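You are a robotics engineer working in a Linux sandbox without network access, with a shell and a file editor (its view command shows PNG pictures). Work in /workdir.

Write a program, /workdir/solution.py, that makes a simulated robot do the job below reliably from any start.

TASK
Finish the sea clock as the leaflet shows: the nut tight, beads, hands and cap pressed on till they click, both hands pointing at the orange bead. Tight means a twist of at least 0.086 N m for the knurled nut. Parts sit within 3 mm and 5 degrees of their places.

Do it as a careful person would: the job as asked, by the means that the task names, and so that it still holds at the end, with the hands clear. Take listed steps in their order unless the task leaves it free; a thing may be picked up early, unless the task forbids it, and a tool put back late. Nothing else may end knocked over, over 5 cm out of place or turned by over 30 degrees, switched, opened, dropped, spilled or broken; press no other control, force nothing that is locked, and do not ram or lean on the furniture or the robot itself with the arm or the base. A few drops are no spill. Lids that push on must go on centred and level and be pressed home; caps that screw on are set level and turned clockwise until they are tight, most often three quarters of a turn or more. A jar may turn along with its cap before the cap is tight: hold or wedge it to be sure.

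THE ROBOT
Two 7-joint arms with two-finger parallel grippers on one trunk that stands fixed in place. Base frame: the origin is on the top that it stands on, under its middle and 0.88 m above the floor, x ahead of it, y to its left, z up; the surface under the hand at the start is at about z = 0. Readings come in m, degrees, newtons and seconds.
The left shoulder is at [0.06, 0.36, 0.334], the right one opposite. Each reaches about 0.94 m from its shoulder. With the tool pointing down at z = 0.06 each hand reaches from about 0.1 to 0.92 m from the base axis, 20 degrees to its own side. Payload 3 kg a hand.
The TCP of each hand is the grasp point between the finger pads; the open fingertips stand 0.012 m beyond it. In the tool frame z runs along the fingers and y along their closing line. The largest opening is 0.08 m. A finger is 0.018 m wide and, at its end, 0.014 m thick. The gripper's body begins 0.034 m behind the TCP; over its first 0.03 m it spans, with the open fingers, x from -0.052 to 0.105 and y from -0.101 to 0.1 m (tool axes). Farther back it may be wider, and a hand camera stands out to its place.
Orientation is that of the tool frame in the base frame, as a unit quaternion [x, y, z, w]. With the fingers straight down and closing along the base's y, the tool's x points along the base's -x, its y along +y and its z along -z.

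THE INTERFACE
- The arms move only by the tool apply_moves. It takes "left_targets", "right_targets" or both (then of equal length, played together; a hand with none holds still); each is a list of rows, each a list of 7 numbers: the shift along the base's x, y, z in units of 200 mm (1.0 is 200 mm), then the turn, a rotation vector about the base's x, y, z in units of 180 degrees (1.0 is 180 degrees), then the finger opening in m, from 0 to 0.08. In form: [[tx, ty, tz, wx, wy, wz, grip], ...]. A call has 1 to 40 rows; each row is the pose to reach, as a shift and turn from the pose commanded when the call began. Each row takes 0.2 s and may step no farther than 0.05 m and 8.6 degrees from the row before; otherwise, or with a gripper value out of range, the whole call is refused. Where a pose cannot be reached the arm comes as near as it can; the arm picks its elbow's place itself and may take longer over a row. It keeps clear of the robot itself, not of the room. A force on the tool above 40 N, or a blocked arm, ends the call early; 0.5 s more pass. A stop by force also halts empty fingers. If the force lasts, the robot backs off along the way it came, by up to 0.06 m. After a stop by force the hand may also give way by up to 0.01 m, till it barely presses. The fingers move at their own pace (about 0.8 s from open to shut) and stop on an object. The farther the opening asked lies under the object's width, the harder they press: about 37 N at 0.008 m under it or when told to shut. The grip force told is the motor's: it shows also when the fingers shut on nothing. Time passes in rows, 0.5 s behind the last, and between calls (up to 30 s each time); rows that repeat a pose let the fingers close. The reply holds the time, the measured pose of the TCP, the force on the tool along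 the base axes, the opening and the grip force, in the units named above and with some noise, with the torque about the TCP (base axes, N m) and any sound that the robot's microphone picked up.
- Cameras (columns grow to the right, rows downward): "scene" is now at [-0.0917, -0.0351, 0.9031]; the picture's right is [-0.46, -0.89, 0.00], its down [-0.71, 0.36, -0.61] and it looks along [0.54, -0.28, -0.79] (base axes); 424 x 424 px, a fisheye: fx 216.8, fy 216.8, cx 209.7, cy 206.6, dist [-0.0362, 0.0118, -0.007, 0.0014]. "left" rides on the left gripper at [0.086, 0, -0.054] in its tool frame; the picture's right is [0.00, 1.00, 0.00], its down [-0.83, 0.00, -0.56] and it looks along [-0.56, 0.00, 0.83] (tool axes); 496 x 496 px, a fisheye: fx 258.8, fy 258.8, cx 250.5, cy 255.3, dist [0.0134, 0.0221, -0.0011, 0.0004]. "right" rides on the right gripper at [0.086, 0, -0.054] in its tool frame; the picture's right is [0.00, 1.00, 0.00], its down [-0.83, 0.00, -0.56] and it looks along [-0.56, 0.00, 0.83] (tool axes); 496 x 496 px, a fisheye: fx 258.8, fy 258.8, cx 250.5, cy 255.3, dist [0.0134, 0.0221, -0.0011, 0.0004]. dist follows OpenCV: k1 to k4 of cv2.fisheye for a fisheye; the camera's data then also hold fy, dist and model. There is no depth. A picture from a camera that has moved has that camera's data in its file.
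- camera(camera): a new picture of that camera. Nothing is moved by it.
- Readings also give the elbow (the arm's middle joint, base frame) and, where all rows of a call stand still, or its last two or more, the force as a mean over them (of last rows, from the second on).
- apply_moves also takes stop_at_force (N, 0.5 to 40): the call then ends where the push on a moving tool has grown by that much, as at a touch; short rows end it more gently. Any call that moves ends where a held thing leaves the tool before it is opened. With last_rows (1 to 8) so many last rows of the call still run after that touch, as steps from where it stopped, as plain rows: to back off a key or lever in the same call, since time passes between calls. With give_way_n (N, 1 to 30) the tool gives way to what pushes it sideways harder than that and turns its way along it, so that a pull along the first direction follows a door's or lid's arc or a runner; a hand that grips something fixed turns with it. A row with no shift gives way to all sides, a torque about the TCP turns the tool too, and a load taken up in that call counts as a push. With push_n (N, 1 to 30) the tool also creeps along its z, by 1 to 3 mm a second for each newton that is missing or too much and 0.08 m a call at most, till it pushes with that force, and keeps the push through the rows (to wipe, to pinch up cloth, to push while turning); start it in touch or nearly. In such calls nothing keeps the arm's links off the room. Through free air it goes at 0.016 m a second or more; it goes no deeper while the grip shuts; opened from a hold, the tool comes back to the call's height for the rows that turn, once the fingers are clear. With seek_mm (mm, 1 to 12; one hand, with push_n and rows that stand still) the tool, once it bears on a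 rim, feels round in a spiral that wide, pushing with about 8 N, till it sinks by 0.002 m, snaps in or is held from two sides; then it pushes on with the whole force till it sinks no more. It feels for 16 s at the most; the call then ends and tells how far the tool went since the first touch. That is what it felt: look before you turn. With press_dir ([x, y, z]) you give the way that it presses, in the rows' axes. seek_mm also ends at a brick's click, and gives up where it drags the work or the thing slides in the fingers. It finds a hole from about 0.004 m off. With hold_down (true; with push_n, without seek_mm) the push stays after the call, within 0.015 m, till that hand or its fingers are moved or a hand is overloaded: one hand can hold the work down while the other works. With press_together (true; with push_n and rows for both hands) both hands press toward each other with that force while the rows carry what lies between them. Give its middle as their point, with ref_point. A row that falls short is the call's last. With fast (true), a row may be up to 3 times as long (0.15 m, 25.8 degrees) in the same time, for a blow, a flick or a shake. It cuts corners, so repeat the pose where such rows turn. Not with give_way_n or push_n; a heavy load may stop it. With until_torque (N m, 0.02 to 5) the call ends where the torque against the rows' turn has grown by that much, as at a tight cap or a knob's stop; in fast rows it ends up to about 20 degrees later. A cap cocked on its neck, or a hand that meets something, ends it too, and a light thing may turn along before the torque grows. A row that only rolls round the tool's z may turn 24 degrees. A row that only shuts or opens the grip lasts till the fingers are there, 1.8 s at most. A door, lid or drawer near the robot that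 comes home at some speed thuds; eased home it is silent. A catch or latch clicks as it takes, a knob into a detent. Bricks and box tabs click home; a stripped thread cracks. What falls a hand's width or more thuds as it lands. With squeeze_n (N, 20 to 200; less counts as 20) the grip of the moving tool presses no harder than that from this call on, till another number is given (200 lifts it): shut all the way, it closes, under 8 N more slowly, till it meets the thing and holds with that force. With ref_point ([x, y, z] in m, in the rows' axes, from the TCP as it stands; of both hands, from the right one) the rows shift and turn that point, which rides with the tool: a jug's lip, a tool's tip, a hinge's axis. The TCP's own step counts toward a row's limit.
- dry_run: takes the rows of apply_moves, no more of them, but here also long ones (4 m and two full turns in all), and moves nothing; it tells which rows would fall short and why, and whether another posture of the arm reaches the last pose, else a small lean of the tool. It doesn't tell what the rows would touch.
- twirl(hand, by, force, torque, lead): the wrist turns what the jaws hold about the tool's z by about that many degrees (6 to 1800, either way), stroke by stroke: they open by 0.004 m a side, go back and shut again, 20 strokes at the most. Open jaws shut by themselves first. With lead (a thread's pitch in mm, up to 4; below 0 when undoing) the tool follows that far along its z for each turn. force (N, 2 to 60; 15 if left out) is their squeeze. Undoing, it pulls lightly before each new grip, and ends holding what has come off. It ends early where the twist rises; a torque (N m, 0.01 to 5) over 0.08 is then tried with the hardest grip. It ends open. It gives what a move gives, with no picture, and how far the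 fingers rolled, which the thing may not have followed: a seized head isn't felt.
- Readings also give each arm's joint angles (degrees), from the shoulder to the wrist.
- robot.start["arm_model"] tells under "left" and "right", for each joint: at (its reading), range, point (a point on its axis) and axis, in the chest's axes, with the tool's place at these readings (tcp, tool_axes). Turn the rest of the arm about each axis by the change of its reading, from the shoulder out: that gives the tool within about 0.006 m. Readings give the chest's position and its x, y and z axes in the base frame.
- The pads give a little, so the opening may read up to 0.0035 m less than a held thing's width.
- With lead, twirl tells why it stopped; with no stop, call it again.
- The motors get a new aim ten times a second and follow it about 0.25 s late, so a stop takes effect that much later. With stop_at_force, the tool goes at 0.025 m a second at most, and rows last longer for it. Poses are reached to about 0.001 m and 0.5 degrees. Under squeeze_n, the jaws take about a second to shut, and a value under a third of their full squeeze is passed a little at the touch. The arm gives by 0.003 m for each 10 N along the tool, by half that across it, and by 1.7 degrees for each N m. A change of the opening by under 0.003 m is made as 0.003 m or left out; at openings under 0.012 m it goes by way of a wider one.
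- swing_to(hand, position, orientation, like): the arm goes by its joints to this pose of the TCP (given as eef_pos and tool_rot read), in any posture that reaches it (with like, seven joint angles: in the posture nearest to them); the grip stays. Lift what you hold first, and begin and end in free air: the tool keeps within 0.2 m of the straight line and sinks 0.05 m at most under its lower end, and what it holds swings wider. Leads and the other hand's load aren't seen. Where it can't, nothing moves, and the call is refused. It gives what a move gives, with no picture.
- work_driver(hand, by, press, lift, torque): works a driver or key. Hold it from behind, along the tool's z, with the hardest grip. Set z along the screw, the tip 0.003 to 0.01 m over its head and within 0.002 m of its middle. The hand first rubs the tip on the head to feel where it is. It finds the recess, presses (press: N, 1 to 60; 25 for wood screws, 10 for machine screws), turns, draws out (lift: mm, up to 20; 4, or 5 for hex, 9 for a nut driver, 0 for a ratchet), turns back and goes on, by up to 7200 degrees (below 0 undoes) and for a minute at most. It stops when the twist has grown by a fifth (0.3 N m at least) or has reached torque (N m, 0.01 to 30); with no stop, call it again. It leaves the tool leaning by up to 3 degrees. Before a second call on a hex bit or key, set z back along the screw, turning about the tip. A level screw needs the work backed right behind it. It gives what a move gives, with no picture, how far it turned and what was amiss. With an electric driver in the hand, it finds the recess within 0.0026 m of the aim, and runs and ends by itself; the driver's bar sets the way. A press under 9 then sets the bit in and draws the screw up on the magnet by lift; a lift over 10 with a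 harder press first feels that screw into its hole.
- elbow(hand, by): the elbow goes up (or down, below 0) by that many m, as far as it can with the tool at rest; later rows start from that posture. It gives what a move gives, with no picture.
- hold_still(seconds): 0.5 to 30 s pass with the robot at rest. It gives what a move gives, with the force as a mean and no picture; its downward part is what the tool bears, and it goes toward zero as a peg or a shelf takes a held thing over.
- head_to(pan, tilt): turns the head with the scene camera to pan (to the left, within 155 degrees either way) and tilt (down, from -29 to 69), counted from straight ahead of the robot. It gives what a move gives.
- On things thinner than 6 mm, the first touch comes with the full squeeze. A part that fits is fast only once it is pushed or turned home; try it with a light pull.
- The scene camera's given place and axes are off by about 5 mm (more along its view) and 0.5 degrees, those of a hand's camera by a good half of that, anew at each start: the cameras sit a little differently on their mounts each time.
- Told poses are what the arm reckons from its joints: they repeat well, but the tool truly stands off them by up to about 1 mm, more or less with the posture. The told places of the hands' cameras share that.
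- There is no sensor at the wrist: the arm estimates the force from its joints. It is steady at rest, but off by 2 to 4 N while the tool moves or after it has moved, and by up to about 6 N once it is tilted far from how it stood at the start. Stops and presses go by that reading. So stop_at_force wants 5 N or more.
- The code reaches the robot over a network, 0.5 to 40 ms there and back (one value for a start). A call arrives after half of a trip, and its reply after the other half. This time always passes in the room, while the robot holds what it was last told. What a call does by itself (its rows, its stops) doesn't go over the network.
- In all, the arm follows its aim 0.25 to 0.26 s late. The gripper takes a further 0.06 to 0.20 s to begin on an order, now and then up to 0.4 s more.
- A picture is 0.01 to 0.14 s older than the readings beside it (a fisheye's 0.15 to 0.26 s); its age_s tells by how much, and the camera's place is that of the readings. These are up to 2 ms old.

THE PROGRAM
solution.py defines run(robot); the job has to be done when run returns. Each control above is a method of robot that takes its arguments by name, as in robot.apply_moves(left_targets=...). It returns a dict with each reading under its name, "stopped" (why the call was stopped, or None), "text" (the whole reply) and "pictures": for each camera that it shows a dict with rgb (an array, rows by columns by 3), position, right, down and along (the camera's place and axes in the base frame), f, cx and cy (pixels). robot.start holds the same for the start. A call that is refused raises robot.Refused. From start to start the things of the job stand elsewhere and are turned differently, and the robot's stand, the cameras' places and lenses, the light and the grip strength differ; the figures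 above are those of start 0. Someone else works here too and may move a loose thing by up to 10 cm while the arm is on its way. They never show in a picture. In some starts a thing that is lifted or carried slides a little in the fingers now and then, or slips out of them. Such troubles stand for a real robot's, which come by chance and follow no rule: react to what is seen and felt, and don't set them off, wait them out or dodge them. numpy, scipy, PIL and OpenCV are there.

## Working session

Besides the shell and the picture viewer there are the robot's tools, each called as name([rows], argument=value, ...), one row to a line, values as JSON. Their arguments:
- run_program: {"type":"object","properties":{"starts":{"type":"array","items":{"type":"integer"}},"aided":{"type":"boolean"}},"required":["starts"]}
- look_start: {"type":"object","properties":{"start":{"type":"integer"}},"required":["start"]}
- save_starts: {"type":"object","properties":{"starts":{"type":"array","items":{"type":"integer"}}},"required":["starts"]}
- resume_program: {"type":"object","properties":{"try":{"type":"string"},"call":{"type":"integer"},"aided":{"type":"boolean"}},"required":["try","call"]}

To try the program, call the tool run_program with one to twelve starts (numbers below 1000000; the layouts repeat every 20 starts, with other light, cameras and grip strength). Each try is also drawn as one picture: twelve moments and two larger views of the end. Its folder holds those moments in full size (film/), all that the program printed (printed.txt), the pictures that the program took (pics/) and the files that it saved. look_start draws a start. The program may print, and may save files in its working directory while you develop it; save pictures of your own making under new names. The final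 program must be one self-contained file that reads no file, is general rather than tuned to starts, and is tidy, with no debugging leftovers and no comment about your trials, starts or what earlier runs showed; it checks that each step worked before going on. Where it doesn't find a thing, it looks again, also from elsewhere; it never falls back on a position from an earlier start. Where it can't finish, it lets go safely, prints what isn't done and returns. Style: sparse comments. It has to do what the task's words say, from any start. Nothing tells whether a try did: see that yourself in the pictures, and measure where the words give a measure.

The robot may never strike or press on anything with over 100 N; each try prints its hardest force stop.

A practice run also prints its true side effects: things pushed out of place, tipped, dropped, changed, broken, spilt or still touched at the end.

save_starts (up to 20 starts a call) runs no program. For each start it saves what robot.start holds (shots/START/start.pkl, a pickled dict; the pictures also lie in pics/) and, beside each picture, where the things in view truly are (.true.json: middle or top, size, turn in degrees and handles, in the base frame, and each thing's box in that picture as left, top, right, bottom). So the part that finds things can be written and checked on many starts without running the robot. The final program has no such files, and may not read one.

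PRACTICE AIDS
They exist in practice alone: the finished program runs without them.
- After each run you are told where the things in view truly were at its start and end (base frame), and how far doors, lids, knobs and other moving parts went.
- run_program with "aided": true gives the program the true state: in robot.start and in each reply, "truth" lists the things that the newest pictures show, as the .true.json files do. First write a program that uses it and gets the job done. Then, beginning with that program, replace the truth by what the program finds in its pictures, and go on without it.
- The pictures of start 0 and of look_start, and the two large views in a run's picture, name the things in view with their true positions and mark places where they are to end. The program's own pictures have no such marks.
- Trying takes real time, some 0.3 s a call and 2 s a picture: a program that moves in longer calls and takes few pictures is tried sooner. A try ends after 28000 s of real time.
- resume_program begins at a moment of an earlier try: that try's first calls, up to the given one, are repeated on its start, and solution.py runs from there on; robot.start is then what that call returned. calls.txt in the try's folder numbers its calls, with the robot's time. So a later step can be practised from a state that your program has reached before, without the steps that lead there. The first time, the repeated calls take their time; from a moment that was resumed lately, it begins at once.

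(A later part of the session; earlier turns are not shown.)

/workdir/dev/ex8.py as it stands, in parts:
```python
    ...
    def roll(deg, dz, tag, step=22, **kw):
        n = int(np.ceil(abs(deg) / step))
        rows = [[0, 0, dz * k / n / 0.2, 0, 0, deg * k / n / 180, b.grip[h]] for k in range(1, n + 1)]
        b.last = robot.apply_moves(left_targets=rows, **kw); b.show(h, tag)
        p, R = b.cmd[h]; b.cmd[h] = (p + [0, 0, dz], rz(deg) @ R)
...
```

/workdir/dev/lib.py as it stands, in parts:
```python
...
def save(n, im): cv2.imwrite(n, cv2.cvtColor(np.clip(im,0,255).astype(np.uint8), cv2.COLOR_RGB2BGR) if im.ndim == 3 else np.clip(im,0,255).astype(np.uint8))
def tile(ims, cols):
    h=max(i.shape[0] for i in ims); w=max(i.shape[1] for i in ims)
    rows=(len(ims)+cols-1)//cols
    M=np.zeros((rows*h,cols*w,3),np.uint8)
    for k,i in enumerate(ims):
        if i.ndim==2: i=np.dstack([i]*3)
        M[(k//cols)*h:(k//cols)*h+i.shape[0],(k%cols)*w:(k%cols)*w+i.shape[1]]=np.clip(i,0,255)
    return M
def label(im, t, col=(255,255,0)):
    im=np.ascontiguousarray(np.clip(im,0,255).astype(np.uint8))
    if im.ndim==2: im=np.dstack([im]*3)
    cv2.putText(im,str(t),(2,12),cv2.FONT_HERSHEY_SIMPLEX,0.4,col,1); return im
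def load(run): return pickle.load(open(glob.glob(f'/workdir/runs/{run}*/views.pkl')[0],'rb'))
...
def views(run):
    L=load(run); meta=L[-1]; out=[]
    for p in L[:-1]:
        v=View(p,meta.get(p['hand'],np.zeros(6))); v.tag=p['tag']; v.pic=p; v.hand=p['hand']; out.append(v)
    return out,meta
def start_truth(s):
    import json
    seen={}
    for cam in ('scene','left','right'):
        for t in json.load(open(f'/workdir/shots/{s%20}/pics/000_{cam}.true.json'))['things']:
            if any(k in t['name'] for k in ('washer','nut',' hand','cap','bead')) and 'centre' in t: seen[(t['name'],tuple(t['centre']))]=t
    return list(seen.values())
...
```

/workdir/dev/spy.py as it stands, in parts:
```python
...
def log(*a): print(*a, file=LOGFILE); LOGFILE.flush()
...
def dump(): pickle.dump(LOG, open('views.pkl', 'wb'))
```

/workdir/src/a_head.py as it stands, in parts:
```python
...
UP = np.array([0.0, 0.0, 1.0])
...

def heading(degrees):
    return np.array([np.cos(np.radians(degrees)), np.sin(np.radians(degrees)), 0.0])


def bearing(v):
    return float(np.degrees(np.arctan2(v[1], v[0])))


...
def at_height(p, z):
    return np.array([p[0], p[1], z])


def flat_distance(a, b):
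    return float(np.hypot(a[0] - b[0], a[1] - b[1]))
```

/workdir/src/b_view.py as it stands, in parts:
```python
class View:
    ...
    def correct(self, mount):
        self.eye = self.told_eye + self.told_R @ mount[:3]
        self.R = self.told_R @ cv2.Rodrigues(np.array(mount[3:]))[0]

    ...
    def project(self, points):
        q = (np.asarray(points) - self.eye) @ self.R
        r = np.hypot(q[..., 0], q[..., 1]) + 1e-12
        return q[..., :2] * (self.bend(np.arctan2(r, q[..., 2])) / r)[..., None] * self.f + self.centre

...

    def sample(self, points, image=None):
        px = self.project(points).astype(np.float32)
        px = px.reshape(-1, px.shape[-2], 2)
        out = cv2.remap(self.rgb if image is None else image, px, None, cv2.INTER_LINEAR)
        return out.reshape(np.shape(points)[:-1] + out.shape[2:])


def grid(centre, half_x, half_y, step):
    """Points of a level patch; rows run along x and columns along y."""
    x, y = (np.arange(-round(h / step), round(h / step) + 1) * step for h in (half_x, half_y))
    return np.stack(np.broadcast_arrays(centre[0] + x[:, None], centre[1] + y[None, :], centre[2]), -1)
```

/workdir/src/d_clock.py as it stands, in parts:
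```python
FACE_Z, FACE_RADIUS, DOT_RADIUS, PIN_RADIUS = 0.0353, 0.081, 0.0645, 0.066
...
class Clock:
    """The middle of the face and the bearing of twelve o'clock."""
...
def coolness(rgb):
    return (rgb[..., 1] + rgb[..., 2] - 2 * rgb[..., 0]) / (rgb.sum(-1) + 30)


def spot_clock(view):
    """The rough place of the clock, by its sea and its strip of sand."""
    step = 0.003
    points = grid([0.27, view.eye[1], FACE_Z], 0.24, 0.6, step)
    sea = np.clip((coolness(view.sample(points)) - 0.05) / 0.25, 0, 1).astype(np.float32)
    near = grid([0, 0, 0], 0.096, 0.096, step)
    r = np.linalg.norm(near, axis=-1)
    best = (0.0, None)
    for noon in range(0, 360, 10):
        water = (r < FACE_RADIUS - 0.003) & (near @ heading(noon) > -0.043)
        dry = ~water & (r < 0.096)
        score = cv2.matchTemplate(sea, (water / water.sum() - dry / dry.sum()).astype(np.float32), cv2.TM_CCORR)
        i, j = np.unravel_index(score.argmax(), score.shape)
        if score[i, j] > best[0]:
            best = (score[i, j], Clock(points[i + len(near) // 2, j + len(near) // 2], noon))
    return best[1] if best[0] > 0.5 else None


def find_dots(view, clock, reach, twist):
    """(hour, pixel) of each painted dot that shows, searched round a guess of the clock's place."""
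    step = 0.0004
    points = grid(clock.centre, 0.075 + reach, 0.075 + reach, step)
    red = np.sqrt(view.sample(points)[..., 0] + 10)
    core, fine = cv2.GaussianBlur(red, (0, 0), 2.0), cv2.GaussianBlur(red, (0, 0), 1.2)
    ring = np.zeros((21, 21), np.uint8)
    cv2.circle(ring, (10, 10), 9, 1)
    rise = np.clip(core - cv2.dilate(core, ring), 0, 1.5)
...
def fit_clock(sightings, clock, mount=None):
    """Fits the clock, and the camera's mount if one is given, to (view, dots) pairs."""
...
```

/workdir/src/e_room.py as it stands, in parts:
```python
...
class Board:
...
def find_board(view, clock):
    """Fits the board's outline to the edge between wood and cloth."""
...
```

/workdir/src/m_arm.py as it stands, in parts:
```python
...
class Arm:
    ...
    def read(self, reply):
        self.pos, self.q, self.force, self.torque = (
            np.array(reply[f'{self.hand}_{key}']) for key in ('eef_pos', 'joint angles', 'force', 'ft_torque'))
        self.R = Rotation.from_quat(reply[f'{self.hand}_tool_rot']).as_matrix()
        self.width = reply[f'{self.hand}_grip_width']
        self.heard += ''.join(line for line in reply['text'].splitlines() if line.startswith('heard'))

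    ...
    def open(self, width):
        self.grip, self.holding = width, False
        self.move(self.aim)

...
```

```bash
cd /workdir && python3 - <<'E'
s=open('src/d_clock.py').read()
old=s[s.index('def spot_clock'):s.index('def find_dots')]
new='''def rough_noon(views, centre):
    """The painted sea deepens from sand to navy toward twelve o'clock."""
    near = grid([0, 0, 0], 0.07, 0.07, 0.002).reshape(-1, 3)
    near = near[np.linalg.norm(near, axis=1) < 0.07]
    slopes = []
    for view in views:
        seen = near[view.shows(centre + near)]
        rgb = view.sample(centre + seen)
        hue = (rgb[:, 2] - rgb[:, 1]) / (np.ptp(rgb, axis=1) + 10)
        slopes.append(np.linalg.lstsq(seen + UP, hue, rcond=None)[0])
    return bearing(np.median(slopes, axis=0))


def spot_clock(view):
    """The rough place of the clock, by its sea and its strip of sand."""
    step = 0.003
    points = grid([0.27, view.eye[1], FACE_Z], 0.24, 0.6, step)
    sea = np.clip((coolness(view.sample(points)) - 0.05) / 0.25, 0, 1).astype(np.float32)
    near = grid([0, 0, 0], 0.096, 0.096, step)
    r = np.linalg.norm(near, axis=-1)
    best, centre = 0.5, None
    for noon in range(0, 360, 10):
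        water = (r < FACE_RADIUS - 0.003) & (near @ heading(noon) > -0.043)
        dry = ~water & (r < 0.096)
        score = cv2.matchTemplate(sea, (water / water.sum() - dry / dry.sum()).astype(np.float32), cv2.TM_CCORR)
        i, j = np.unravel_index(score.argmax(), score.shape)
        if score[i, j] > best and view.shows(points[i + len(near) // 2, j + len(near) // 2]):
            best, centre = score[i, j], points[i + len(near) // 2, j + len(near) // 2]
    return None if centre is None else Clock(centre, rough_noon([view], centre))


'''
open('src/d_clock.py','w').write(s.replace(old,new))
s=open('src/b_view.py').read()
s=s.replace('''    def sample(self''','''    def shows(self, points, margin=4):
        """Whether the points lie in the picture, short of the fingertips."""
        px = self.project(points)
        inside = (px.min(-1) > margin) & (px[..., 0] < self.rgb.shape[1] - margin)
        return inside & (px[..., 1] < self.centre[1] + 58) & (np.linalg.norm(px - self.centre, axis=-1) < 280 - margin)

    def sample(self''')
open('src/b_view.py','w').write(s)
E
cat > src/f_parts.py <<'E'


class Shape:
    """A round part; its outline is tabled, as complex numbers, for every angle between its axis and the view."""

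    def __init__(self, radius, height, shoulder=0.0):
        self.radius, self.height, self.domed = radius, height, shoulder > 0
        arc = np.linspace(0, np.pi / 2, 6)
        self.r = np.r_[radius, radius - shoulder * (1 - np.cos(arc))]
        self.h = np.r_[-height / 2, height / 2 - shoulder * (1 - np.sin(arc))]
        circle = self.r[:, None] * np.exp(1j * np.linspace(0, 2 * np.pi, 48))
        outlines = []
        for angle in np.radians(np.arange(0, 181, 3)):
            z = (self.h[:, None] * np.sin(angle) + circle.real * np.cos(angle) + 1j * circle.imag).ravel()
            hull = cv2.convexHull(np.float32(np.c_[z.real, z.imag] * 1e3), returnPoints=False).ravel()
            z = z[np.r_[hull, hull[0]]]
            run = np.r_[0, np.cumsum(np.abs(np.diff(z)))]
            outlines.append(np.interp(np.linspace(0, run[-1], 48, endpoint=False), run, z))
        self.outlines = np.array(outlines)
        tangent = np.roll(self.outlines, 1, axis=1) - np.roll(self.outlines, -1, axis=1)
        self.slopes = -(tangent / np.abs(tangent)) ** 2

    def depth(self, axes):
        """How far the part's middle stands over what it lies on."""
        up = np.asarray(axes)[..., 2:]
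        return (self.r * np.sqrt(np.clip(1 - up ** 2, 0, 1)) - self.h * up).max(-1)


class Patch:
    """A view's surroundings of a point, redrawn square to the line of sight, with the slopes of their edges."""
    STEP = 0.0003

    def __init__(self, view, centre, half):
        self.centre, self.sight = centre, unit(centre - view.eye)
        right = unit(np.cross(self.sight, view.R[:, 1]))
        down = np.cross(self.sight, right)
        self.across = right + 1j * down
        flat = grid([0, 0, 0], half, half, self.STEP)
        self.rgb = view.sample(centre + flat[..., 1:2] * right + flat[..., :1] * down)
        layers = np.log(cv2.GaussianBlur(self.rgb, (0, 0), 1.2) + 12)
        self.light = layers.mean(-1)
        layers = np.dstack([self.light, layers - self.light[..., None]])
        gy, gx = np.gradient(layers, self.STEP * 1000, axis=(0, 1))
        power = np.float32((gx ** 2 + gy ** 2).sum(-1))
        strongest = cv2.dilate(power, cv2.getStructuringElement(cv2.MORPH_ELLIPSE, (9, 9)))
        self.edges = ((gx + 1j * gy) ** 2).sum(-1) / (strongest + 0.025 ** 2)

    def at(self, image, z):
        middle = len(image) // 2
        i, j = (np.clip(np.rint(v / self.STEP).astype(int) + middle, 0, 2 * middle) for v in (z.imag, z.real))
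        return image[i, j]

    def outline(self, shape, centres, axes):
        row = np.rint(np.degrees(np.arccos(np.clip(axes @ self.sight, -1, 1))) / 3).astype(int)
        spin = np.exp(1j * np.angle(axes @ self.across))[..., None]
        middle = ((centres - self.centre) @ self.across)[..., None]
        return middle, shape.outlines[row] * spin, shape.slopes[row] * spin ** 2

    def score(self, shape, centres, axes):
        """How well the edges follow the part's outline, and whether its hole is where it should be."""
        middle, outline, slopes = self.outline(shape, centres, axes)
        score = (self.at(self.edges, middle + outline) * slopes.conj()).real.mean(-1)
        if shape.domed:
            facing = axes @ self.sight
            end = middle - (np.sign(facing) * (axes @ self.across) * shape.height / 2)[..., None]
            spin = np.exp(1j * np.angle(axes @ self.across))[..., None]
            flanks = self.at(self.light, end + spin * [0.004j, -0.004j]).min(-1)
            hole = np.clip(flanks - self.at(self.light, end)[..., 0] - 0.35, -0.1, 0.4)
            score = score + 0.5 * hole * np.clip(3 * facing, -1, 1) * (np.abs(facing) > 0.3)
        return score


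def tilted(tilt, azimuth):
    return np.sin(np.radians(tilt)) * heading(azimuth) + np.cos(np.radians(tilt)) * UP


ANY_WAY = np.array([UP, -UP] + [tilted(90, a) for a in range(0, 360, 15)]
                   + [tilted(t, a) for t in (30, 55, 135) for a in range(0, 360, 30)])


def fit_part(shape, views, guess, grounds, reach, axes=ANY_WAY):
    """The (score, middle, axis) that best explain the views, for a part that lies on one of the ground heights."""
    start = at_height(guess, np.mean(grounds) + shape.height / 2)
    patches = [Patch(view, start, reach + shape.radius + 0.006 + np.ptp(grounds) / 2) for view in views]

    def best(places, axes):
        centres = places[:, None] + shape.depth(axes)[:, None] * UP
        scores = np.mean([patch.score(shape, centres, axes) for patch in patches], axis=0) + 0.03 * (axes[:, 2] > 0.999)
        i, j = np.unravel_index(scores.argmax(), scores.shape)
        return scores[i, j], places[i], axes[j]

    places = np.concatenate([grid(at_height(guess, z), reach, reach, 0.001).reshape(-1, 3) for z in grounds])
    score, place, axis = best(places, axes)
    for step in (0.0004, 0.0002):
        if len(axes) > 1:
            nudges = unit(axis + grid([0, 0, 0], 2, 2, 1).reshape(-1, 3) @ np.linalg.svd(axis[None])[2][::-1] * step * 200)
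            axes = np.concatenate([ANY_WAY, nudges])
        score, place, axis = best(grid(place, 3 * step, 3 * step, step).reshape(-1, 3), axes)
    return score, place + shape.depth(axis) * UP, axis
E
python3 - <<'E'
s=open('/workdir/src/a_head.py').read()
s=s.replace('''def heading(degrees)''','''def unit(v):
    return v / np.linalg.norm(v, axis=-1, keepdims=True)


def heading(degrees)''')
open('/workdir/src/a_head.py','w').write(s)
E
cat >> dev/lib.py <<'E'
def draw_fit(v, shape, centre, axis, half=0.017, zoom=2):
    p=Patch(v,centre,half); m,o,_=p.outline(shape,centre,axis); z=(m+o)/Patch.STEP+len(p.rgb)//2
    im=np.ascontiguousarray(np.clip(cv2.resize(p.rgb*1.25,None,fx=zoom,fy=zoom),0,255).astype(np.uint8))
    for q in z: cv2.circle(im,(int((q.real+.5)*zoom),int((q.imag+.5)*zoom)),1,(0,255,0),-1)
    return im
def tilt_of(axis): return round(float(np.degrees(np.arccos(np.clip(axis[2],-1,1)))))
E
cat > /tmp/a.py <<'E'
exec(open('/workdir/dev/lib.py').read())
SH={'white hour bead':Shape(0.0074,0.012,0.004),'orange hour bead':Shape(0.0074,0.012,0.004),'spindle cap':Shape(0.0064,0.012,0.003),'washer':Shape(0.0115,0.003),'short hand':Shape(0.008,0.01)}
ims=[]
for run,s in (('021',8),('022_start0',0),('022_start1',1),('022_start4',4),('022_start6',6),('022_start11',11)):
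    V,meta=views(run)
    for i,v in enumerate(V):
        if not v.tag.endswith('top'): continue
        name=v.tag.rsplit(' ',1)[0]
        t=min([t for t in start_truth(s) if t['name']==name],key=lambda t:flat_distance(t['centre'],v.eye))
        c=np.array(t['centre'])
        if 'hand' in name: c = c - heading(t['yaw'] + 90) * (t['size'][1] / 2 - 0.008)
        vs=[v]+[w for w in V[i+1:i+3] if w.tag==name+' side']
        g=[0.017] if name=='washer' else [0.009] if t['foot_top_z'][0]>0.008 else [0.0,0.009]
        t0=time.time(); sc,p,a=fit_part(SH[name],vs,c+[0.002,-0.001,0],g,0.005)
        print(s,name,len(vs),'%.2f'%sc,np.round((p-c)*1000,1),'tilt',tilt_of(a),t['tilt'],'az',round(bearing(a)),t['yaw'],'%.2fs'%(time.time()-t0))
        for w in vs: ims.append(label(draw_fit(w,SH[name],p,a),f'{s} {sc:.2f} t{tilt_of(a)}',(0,0,255)))
save('/tmp/m.png',tile(ims,8))
E
python3 /tmp/a.py
```

```text
8 washer 1 0.72 [-1.2  0.  -0. ] tilt 2 0 az 180 -90.0 0.02s
8 white hour bead 1 0.86 [-1.4 -0.6  0.3] tilt 2 0 az -85 155.0 0.02s
8 spindle cap 1 0.61 [ 0.2 -0.2  0. ] tilt 0 0 az 0 -61.0 0.02s
0 washer 1 0.81 [ 0.  -0.2 -0.5] tilt 0 0 az 0 -90.0 0.02s
0 white hour bead 1 0.92 [-0.6 -0.2  0.7] tilt 5 0 az -154 82.0 0.02s
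0 orange hour bead 3 0.64 [ 0.  -1.   0.4] tilt 41 43 az 74 3.0 0.08s
0 spindle cap 1 0.50 [ 0.4 -0.6  0. ] tilt 0 0 az 0 -25.0 0.01s
1 white hour bead 1 0.86 [-0.8  1.   0.8] tilt 6 0 az 88 -165.0 0.01s
1 white hour bead 1 0.88 [-1.4  1.   1.3] tilt 11 0 az 104 66.0 0.01s
1 orange hour bead 3 0.81 [-1.   0.4  0.4] tilt 173 180 az 0 15.0 0.06s
1 spindle cap 1 0.54 [0.4 0.  0. ] tilt 0 0 az 0 45.0 0.01s
1 short hand 1 0.77 [0.8 0.2 0.3] tilt 2 0 az 180 103.0 0.01s
4 washer 1 0.56 [ 0.   1.2 -0.5] tilt 0 0 az 0 -90.0 0.01s
4 white hour bead 1 0.81 [1.  1.4 1.7] tilt 15 0 az -40 98.0 0.02s
4 white hour bead 1 0.67 [0.  1.6 2.5] tilt 24 0 az -179 -167.0 0.02s
4 orange hour bead 3 0.56 [ 0.4  1.  10.1] tilt 9 0 az -90 107.0 0.06s
4 spindle cap 3 0.28 [2.  0.8 0. ] tilt 0 0 az 0 -74.0 0.06s
4 short hand 1 0.78 [ 1.   0.8 -0. ] tilt 0 0 az 0 49.0 0.01s
6 washer 1 0.75 [ 0.4  0.4 -0. ] tilt 2 0 az -90 -90.0 0.01s
6 white hour bead 1 0.88 [-0.4  0.8  1.2] tilt 10 0 az 117 -109.0 0.01s
6 white hour bead 1 0.88 [0.4 1.  1.3] tilt 11 0 az 92 -33.0 0.01s
6 spindle cap 3 0.33 [1.  1.6 0.3] tilt 2 90 az -90 -87.0 0.07s
11 washer 1 0.78 [-0.8 -1.  -0. ] tilt 2 0 az -90 -90.0 0.01s
11 white hour bead 1 0.89 [-0.8 -1.6  0.6] tilt 5 0 az -118 37.0 0.01s
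11 orange hour bead 3 0.47 [-1.6 -2.6 -1. ] tilt 0 85 az 0 164.0 0.06s
11 spindle cap 1 0.56 [-0.2  1.   2.7] tilt 41 0 az -115 -72.0 0.01s
11 short hand 3 0.43 [  3.    0.6 -12.7] tilt 2 35 az 0 -108.0 0.06s
```

View /tmp/m.png

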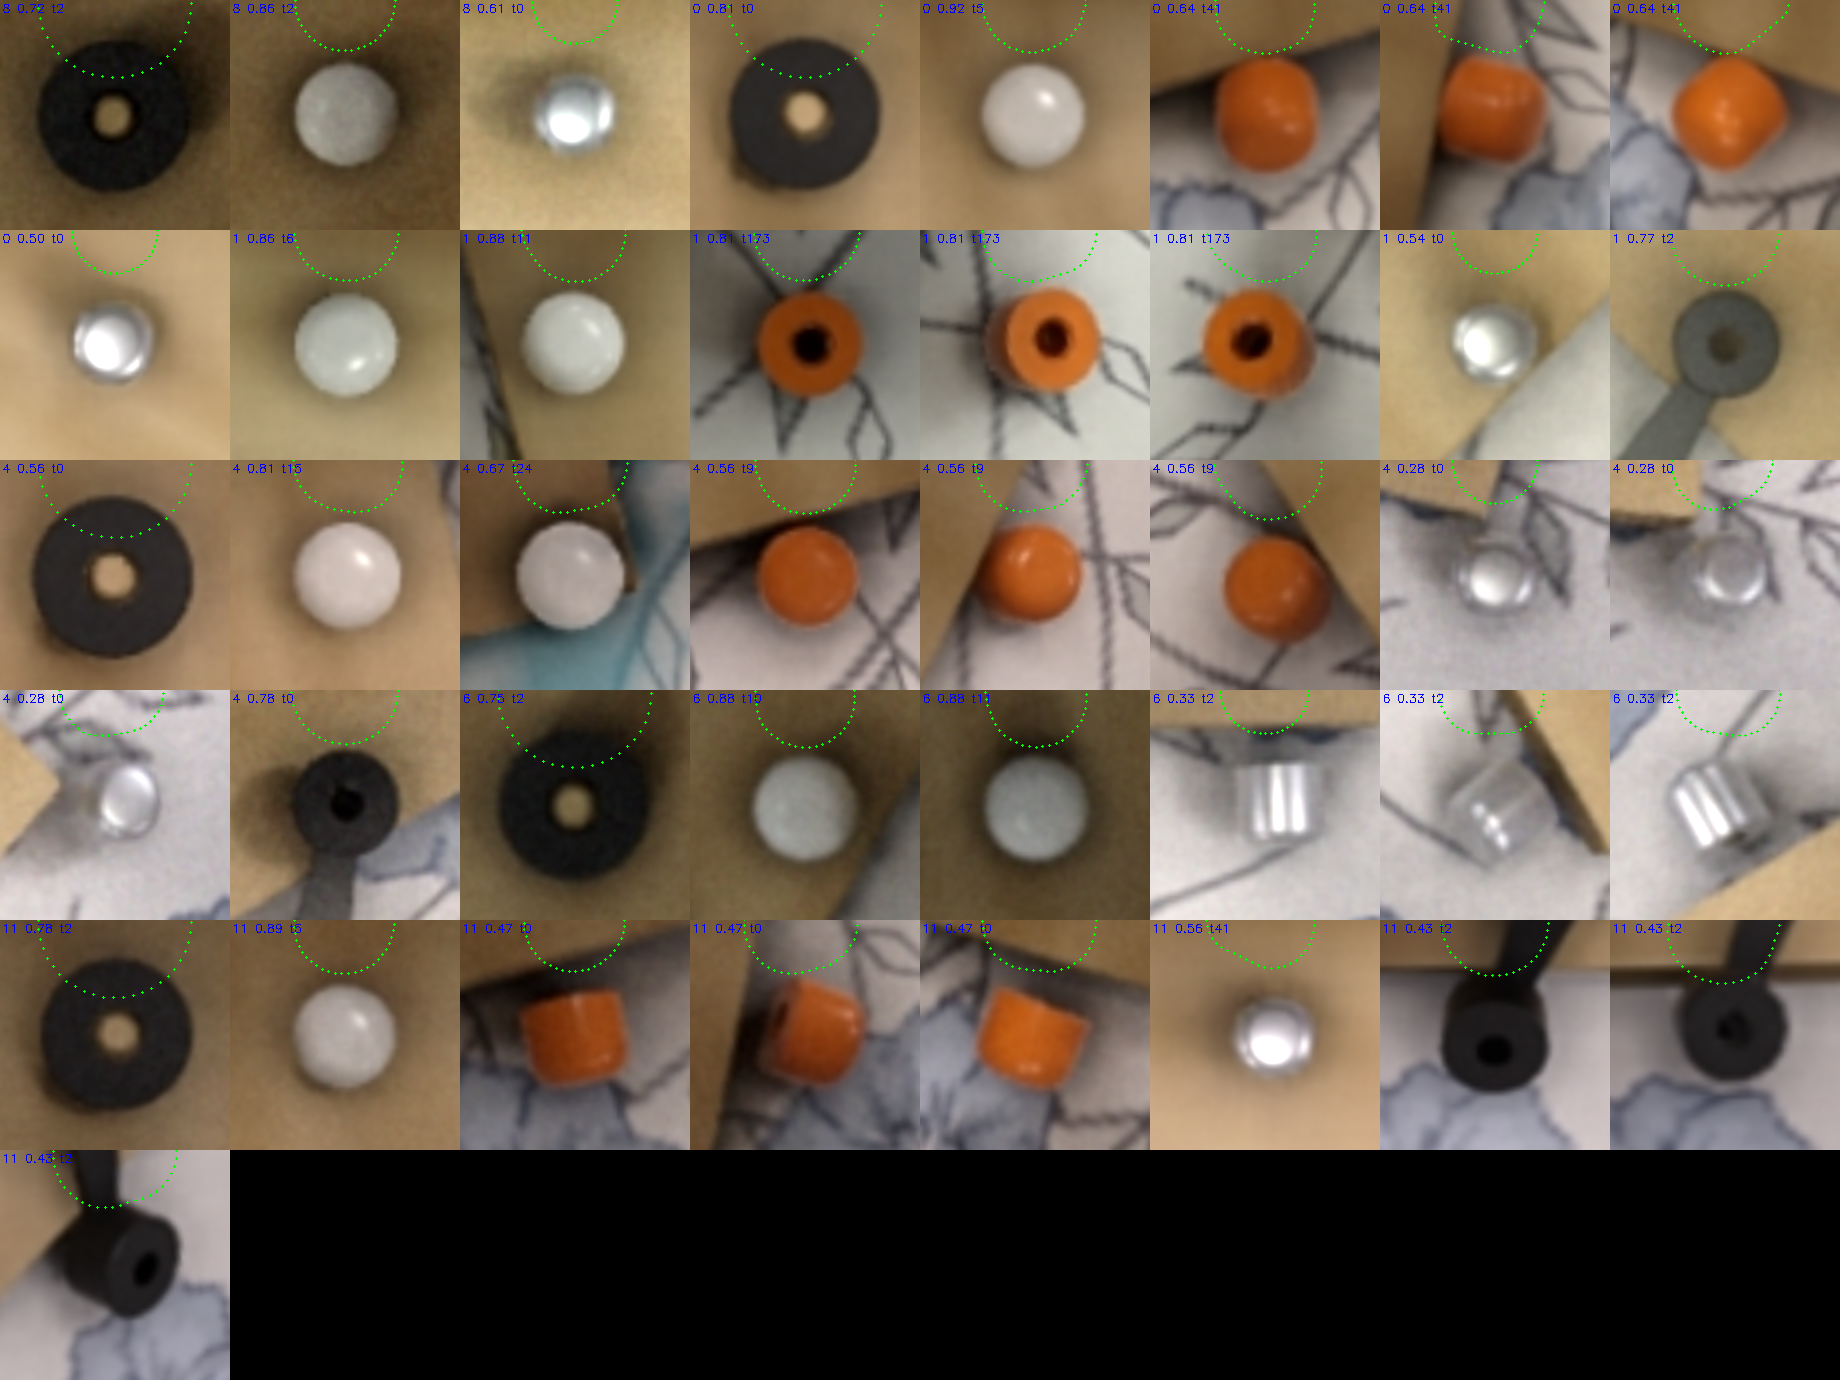

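```bash
cd /workdir && sed -i 's|z=(m+o)/Patch.STEP+len(p.rgb)//2|z=(m+o)/Patch.STEP+len(p.rgb)//2*(1+1j)|' dev/lib.py && cat > /tmp/a.py <<'E'
exec(open('/workdir/dev/lib.py').read())
L=load('022_start4'); V,meta=views('022_start4')
for hand in ('right','left'):
    pics=[v for v in V if v.tag=='calib' and v.hand==hand]
    for v in V: v.correct(np.zeros(6))
    clock=spot_clock(V[0]); clock.noon=rough_noon(pics,clock.centre); mount=np.zeros(6)
    for reach, twist in ((0.012, 12), (0.006, 4), (0.002, 1.5)):
        sight = [(v, find_dots(v, clock, reach, twist)) for v in pics]
        clock, mount, e = fit_clock(sight, clock, mount)
    print(clock.centre,clock.noon,mount,len(e),np.median(e))
    L[-1][hand]=mount; L[-1]['clock_'+hand]=(clock.centre,clock.noon)
V[0].correct(L[-1]['right']); b=find_board(V[0],clock); L[-1]['board']=(b.centre,b.yaw)
pickle.dump(L,open('runs/022_start4/views.pkl','wb'))
# profiles
ims=[]
def big(v,c):
    Patch.STEP=0.00005; p=Patch(v,np.array(c),0.011); Patch.STEP=0.0003
    im=np.ascontiguousarray(np.clip(p.rgb*1.3,0,255).astype(np.uint8))
    for k in range(0,441,40):
        for l in range(0,441,40): cv2.circle(im,(k+20,l+20),1,(0,255,0),-1)
    return im
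V,_=views('022_start11'); ims+=[big(V[14],(0.36,0.292,0.007)),big(V[16],(0.36,0.292,0.007))]
V,_=views('022_start6'); ims+=[big(V[24],(0.174,-0.283,0.006)),big(V[26],(0.174,-0.283,0.006))]
V,_=views('022_start1'); ims+=[big(V[18],(0.296,0.306,0.006)),big(V[14],(0.296,0.306,0.006))]
V,_=views('022_start4'); ims+=[big(V[19],(0.308,0.289,0.006))]
V,_=views('022_start11'); ims+=[big(V[26],(0.21,-0.226,0.015))]
save('/tmp/m.png',tile(ims,4))
E
python3 /tmp/a.py
```

```text
[ 0.2303 -0.0063  0.0353] 69.15138952383258 [ 0.0015  0.0065 -0.0041 -0.0042 -0.0022  0.0019] 43 0.22485460662069612
[ 0.2308 -0.0063  0.035 ] 69.62624044480035 [-0.0013 -0.0035  0.0046  0.0012  0.002  -0.0022] 46 0.32247594095869736
```

View /tmp/m.png

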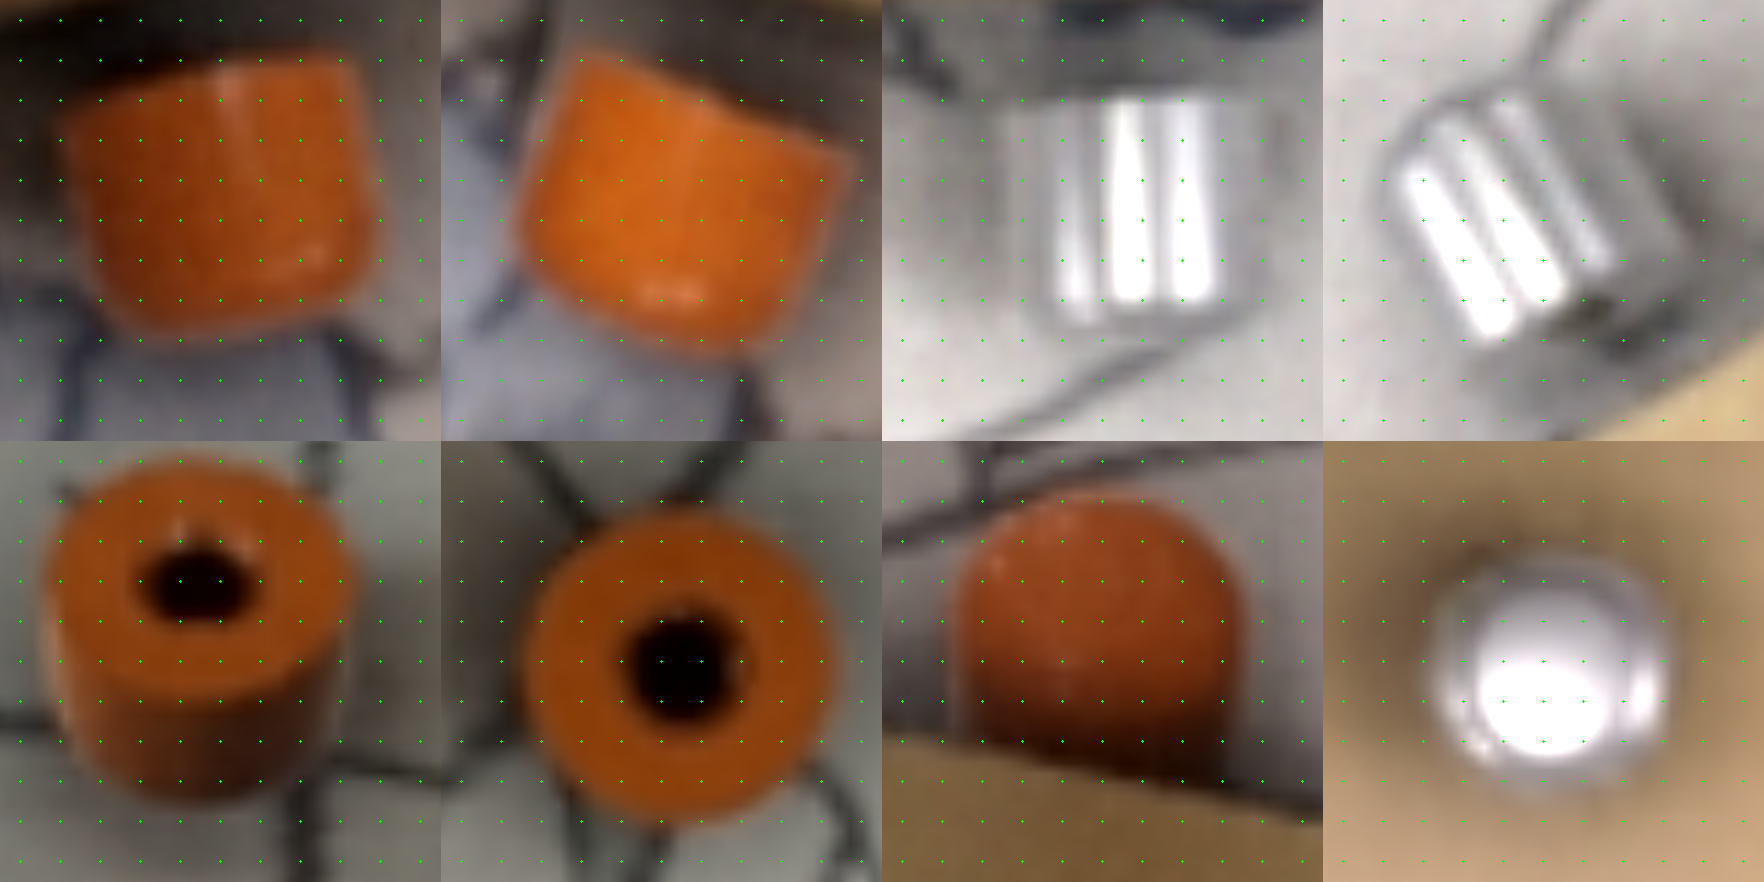

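```bash
cd /workdir && python3 - <<'E'
s=open('src/f_parts.py').read()
s=s.replace('''            z = (self.h[:, None] * np.sin(angle) + circle.real * np.cos(angle) + 1j * circle.imag).ravel()
''','''            z = self.h[:, None] * np.sin(angle) + circle.real * np.cos(angle) + 1j * circle.imag
            z = (z / (1 + (self.h[:, None] * np.cos(angle) - circle.real * np.sin(angle)) / 0.16)).ravel()
''')
s=s[:s.index('def fit_part')]+'''def fit_part(shape, views, guess, grounds, reach, axes=ANY_WAY):
    """The (score, middle, axis) that best explain the views, for a part that lies on one of the ground heights."""
    start = at_height(guess, np.mean(grounds) + shape.height / 2)
    patches = [Patch(view, start, reach + shape.radius + 0.006 + np.ptp(grounds) / 2) for view in views]
    places = np.concatenate([grid(at_height(guess, z), reach, reach, 0.001).reshape(-1, 3) for z in grounds])
    centres = places[:, None] + shape.depth(axes)[:, None] * UP
    coarse = sum(patch.score(shape, centres, axes) for patch in patches).argmax(0)
    nudges = grid([0, 0, 0], 0.0012, 0.0012, 0.0003).reshape(-1, 1, 3)
    centres = centres[coarse, np.arange(len(axes))] + nudges
    scores = np.array([patch.score(shape, centres, axes) for patch in patches]) - 2e4 * (nudges ** 2).sum(-1)
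    steady = np.abs(np.sin(2 * np.arccos(axes[:, 2]))) < 0.1
    total = scores.max(1).mean(0) - 0.04 * ~steady
    k = total.argmax()
    weights = np.exp(100 * (scores[..., k] - scores[..., k].max(1, keepdims=True)))
    return total[k], unit(weights ** 0.5).__pow__(2).mean(0) @ centres[:, k], axes[k]
'''
s=s.replace("unit(weights ** 0.5).__pow__(2).mean(0)","(weights / weights.sum(1, keepdims=True)).mean(0)")
open('src/f_parts.py','w').write(s)
E
cat > /tmp/a.py <<'E'
exec(open('/workdir/dev/lib.py').read())
B=Shape(0.0075,0.0124,0.003)
SH={'white hour bead':B,'orange hour bead':B,'spindle cap':Shape(0.0064,0.012,0.0028),'washer':Shape(0.0115,0.003),'short hand':Shape(0.008,0.01)}
ims=[]
for run,s in (('021',8),('022_start0',0),('022_start1',1),('022_start4',4),('022_start6',6),('022_start11',11)):
    V,meta=views(run)
    for i,v in enumerate(V):
        if not v.tag.endswith('top'): continue
        name=v.tag.rsplit(' ',1)[0]
        t=min([t for t in start_truth(s) if t['name']==name],key=lambda t:flat_distance(t['centre'],v.eye))
        c=np.array(t['centre'])
        if 'hand' in name: c = c - heading(t['yaw'] + 90) * (t['size'][1] / 2 - 0.008)
        vs=[v]+[w for w in V[i+1:i+3] if w.tag==name+' side']
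        g=[0.017] if name=='washer' else [0.009] if t['foot_top_z'][0]>0.008 else [0.0,0.009]
        t0=time.time(); sc,p,a=fit_part(SH[name],vs,c+[0.002,-0.001,0],g,0.005)
        print(s,name,len(vs),'%.2f'%sc,np.round((p-c)*1000,1),'tilt',tilt_of(a),t['tilt'],'az',round(bearing(a)),t['yaw'],'%.2fs'%(time.time()-t0))
        for w in vs: ims.append(label(draw_fit(w,SH[name],p,a),f'{s} {sc:.2f} t{tilt_of(a)}',(0,0,255)))
save('/tmp/m.png',tile(ims,8))
E
python3 /tmp/a.py
```

```text
8 washer 1 0.63 [-1.3 -0.  -0.5] tilt 0 0 az 0 -90.0 0.02s
8 white hour bead 1 0.84 [-1.6 -0.3  0.2] tilt 0 0 az 0 155.0 0.01s
8 spindle cap 1 0.52 [ 0.1 -0.3 -0. ] tilt 0 0 az 0 -61.0 0.01s
0 washer 1 0.69 [ 0.1 -0.3 -0.5] tilt 0 0 az 0 -90.0 0.02s
0 white hour bead 1 0.92 [-0.3 -0.3  0.2] tilt 0 0 az 0 82.0 0.01s
0 orange hour bead 3 0.51 [-0.8 -1.3  0.7] tilt 55 43 az 90 3.0 0.07s
0 spindle cap 1 0.46 [ 2.7 -0.6  0. ] tilt 0 0 az 0 -25.0 0.01s
1 white hour bead 1 0.84 [-1.   0.8  0.2] tilt 0 0 az 0 -165.0 0.01s
1 white hour bead 1 0.89 [-1.3  0.7  0.2] tilt 0 0 az 0 66.0 0.01s
1 orange hour bead 3 0.68 [-1.4  0.1  0.2] tilt 180 180 az -180 15.0 0.05s
1 spindle cap 1 0.48 [ 0.3 -0.2 -0. ] tilt 0 0 az 0 45.0 0.01s
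1 short hand 1 0.72 [ 0.9  0.3 -0. ] tilt 180 0 az -180 103.0 0.01s
4 washer 1 0.73 [ 0.3  0.  -0.5] tilt 0 0 az 0 -90.0 0.01s
4 white hour bead 1 0.86 [0.4 0.2 0.2] tilt 0 0 az 0 98.0 0.01s
4 white hour bead 1 0.74 [0.5 0.  0.2] tilt 180 0 az -180 -167.0 0.01s
4 orange hour bead 3 0.50 [ 0.  -0.9  0.2] tilt 0 0 az 0 107.0 0.05s
4 spindle cap 3 0.29 [1.9 0.9 0. ] tilt 0 0 az 0 -74.0 0.05s
4 short hand 1 0.62 [ 1.   0.7 -0. ] tilt 180 0 az -180 49.0 0.01s
6 washer 1 0.67 [ 0.3  0.7 -0.5] tilt 180 0 az -180 -90.0 0.01s
6 white hour bead 1 0.81 [-0.2  0.3  0.2] tilt 0 0 az 0 -109.0 0.01s
6 white hour bead 1 0.79 [0.3 0.4 0.2] tilt 0 0 az 0 -33.0 0.01s
6 spindle cap 3 0.31 [1.2 1.8 0. ] tilt 0 90 az 0 -87.0 0.05s
11 washer 1 0.70 [-0.9 -1.  -0.5] tilt 0 0 az 0 -90.0 0.01s
11 white hour bead 1 0.87 [-0.7 -1.4  0.2] tilt 0 0 az 0 37.0 0.01s
11 orange hour bead 3 0.46 [-1.8 -3.1 -0.8] tilt 0 85 az 0 164.0 0.05s
11 spindle cap 1 0.49 [-1.  -1.9  2.4] tilt 30 0 az 90 -72.0 0.01s
11 short hand 3 0.42 [  2.9   0.7 -13. ] tilt 0 35 az 0 -108.0 0.05s
```

View /tmp/m.png

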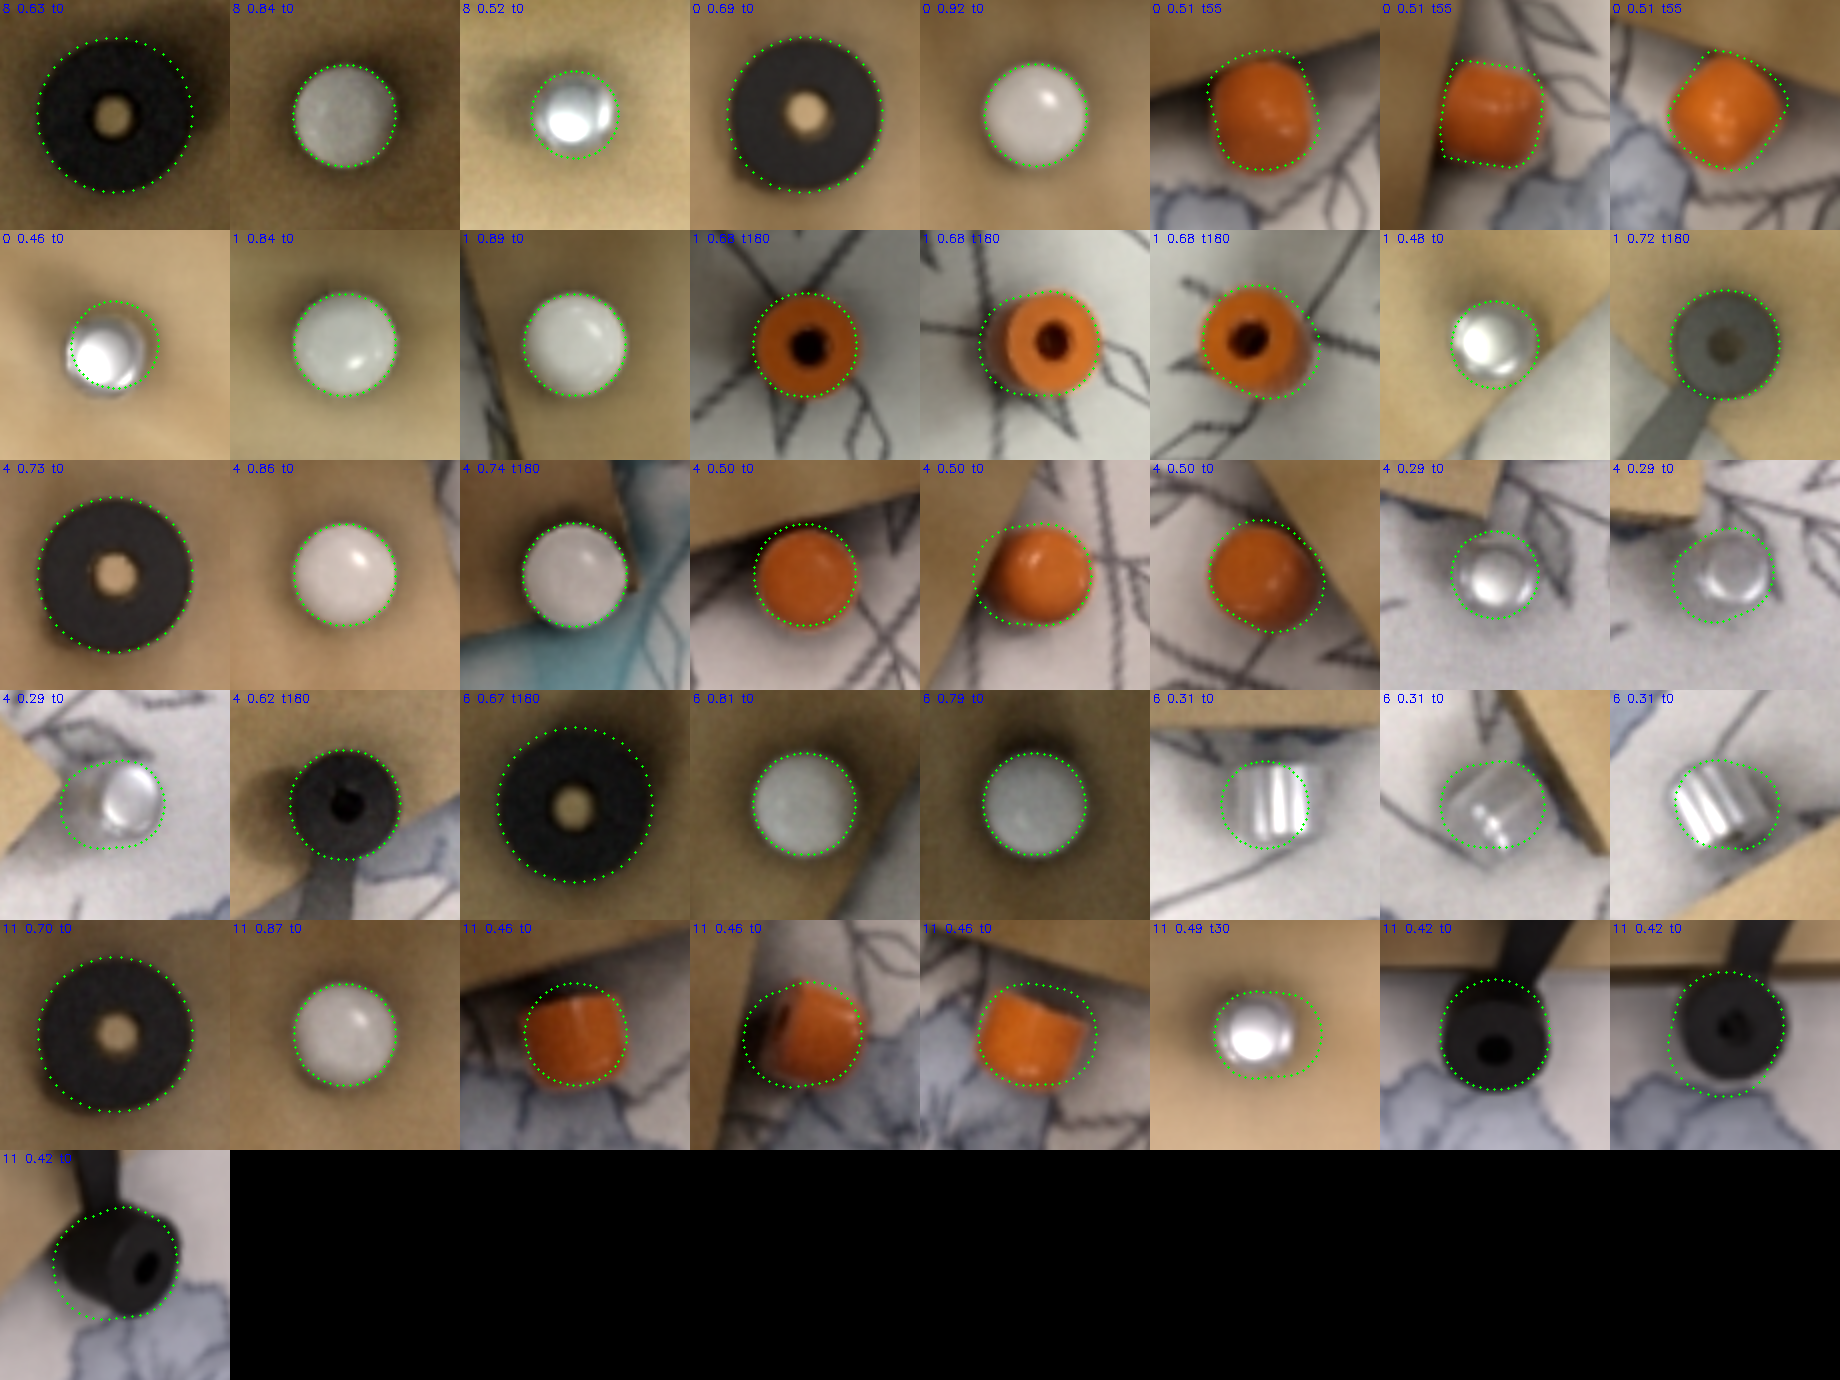

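```bash
cd /workdir && cat > /tmp/a.py <<'E'
exec(open('/workdir/dev/lib.py').read())
import matplotlib; 
E
python3 /tmp/a.py 2>&1 | tail -1; cat > /tmp/a.py <<'E'
exec(open('/workdir/dev/lib.py').read())
col={'washer':(0,0,0),'knurled nut':(200,170,0),'short hand':(0,0,255),'long hand':(255,0,0),'spindle cap':(0,200,200),'orange hour bead':(255,120,0),'white hour bead':(200,0,200),'wood':(120,70,20),'cloth':(0,180,0)}
A=np.full((900,900,3),255,np.uint8);B=A.copy()
def feat(rgb): 
    L=np.log(rgb+8); return np.stack([L[...,0]-L[...,1],L[...,1]-L[...,2],L[...,1]],-1)
for k in np.arange(-1,2.1,0.5):
    for M in (A,B):
        cv2.line(M,(int(300+300*k),0),(int(300+300*k),900),(220,220,220)); cv2.line(M,(0,int(600-300*k)),(900,int(600-300*k)),(220,220,220))
rng=np.random.default_rng(0)
for run,s in (('021',8),('022_start0',0),('022_start1',1),('022_start4',4),('022_start6',6),('022_start11',11)):
    V,meta=views(run); board=Board(*meta['board']); ck=meta['clock_right'][0]
    for v in V:
        if v.tag in ('survey',): continue
        P=(grid([0,0,0.009],0.09,0.28,0.01)@board.axes.T+board.centre).reshape(-1,3)
        P=P[v.shows(P)&(np.linalg.norm((P-ck)[:,:2],axis=1)>0.11)]
        if len(P)<20: continue
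        W=feat(v.sample(P)); ref=np.median(W,0)
        pts=[('wood',f) for f in W[rng.integers(0,len(W),6)]]
        P=(grid([-0.13,0,0.0],0.02,0.25,0.01)@board.axes.T+board.centre).reshape(-1,3); P=P[v.shows(P)&(np.linalg.norm((P-ck)[:,:2],axis=1)>0.13)]
        if len(P)>10: W=feat(v.sample(P)); pts+=[('cloth',f) for f in W[rng.integers(0,len(W),4)]]
        if v.tag=='row' and v.hand=='right' and abs(v.eye[1]-0.06)<0.04: print(s,'ref',ref)
        for t in start_truth(s):
            c=np.array(t['centre']); c[2]=t['foot_top_z'][1]
            if t['tilt']: continue
            if 'hand' in t['name']: c = c - heading(t['yaw'] + 90) * (t['size'][1] / 2 - 0.008)
            d=c-v.eye
            if not v.shows(c,15) or -d[2]/np.linalg.norm(d)<0.75: continue
            r=t['size'][0]*0.33
            f=np.median(feat(v.sample(np.array([c+r*heading(a) for a in range(0,360,30)]))),0); pts.append((t['name'],f))
        for n,f in pts:
            f=f-ref
            cv2.circle(A,(int(300+300*f[0]),int(600-300*f[1])),2,col[n],-1); cv2.circle(B,(int(600+300*f[2]),int(600-300*f[1])),2,col[n],-1)
save('/tmp/m.png',np.hstack([A,B]))
E
python3 /tmp/a.py
```

```text
ModuleNotFoundError: No module named 'matplotlib'
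8 ref [0.1665 0.3665 4.5506]
0 ref [0.1974 0.3426 4.8004]
1 ref [0.1389 0.349  4.6724]
4 ref [0.2074 0.3215 4.7869]
6 ref [0.1536 0.3214 4.6754]
11 ref [0.2097 0.3291 4.6603]
```

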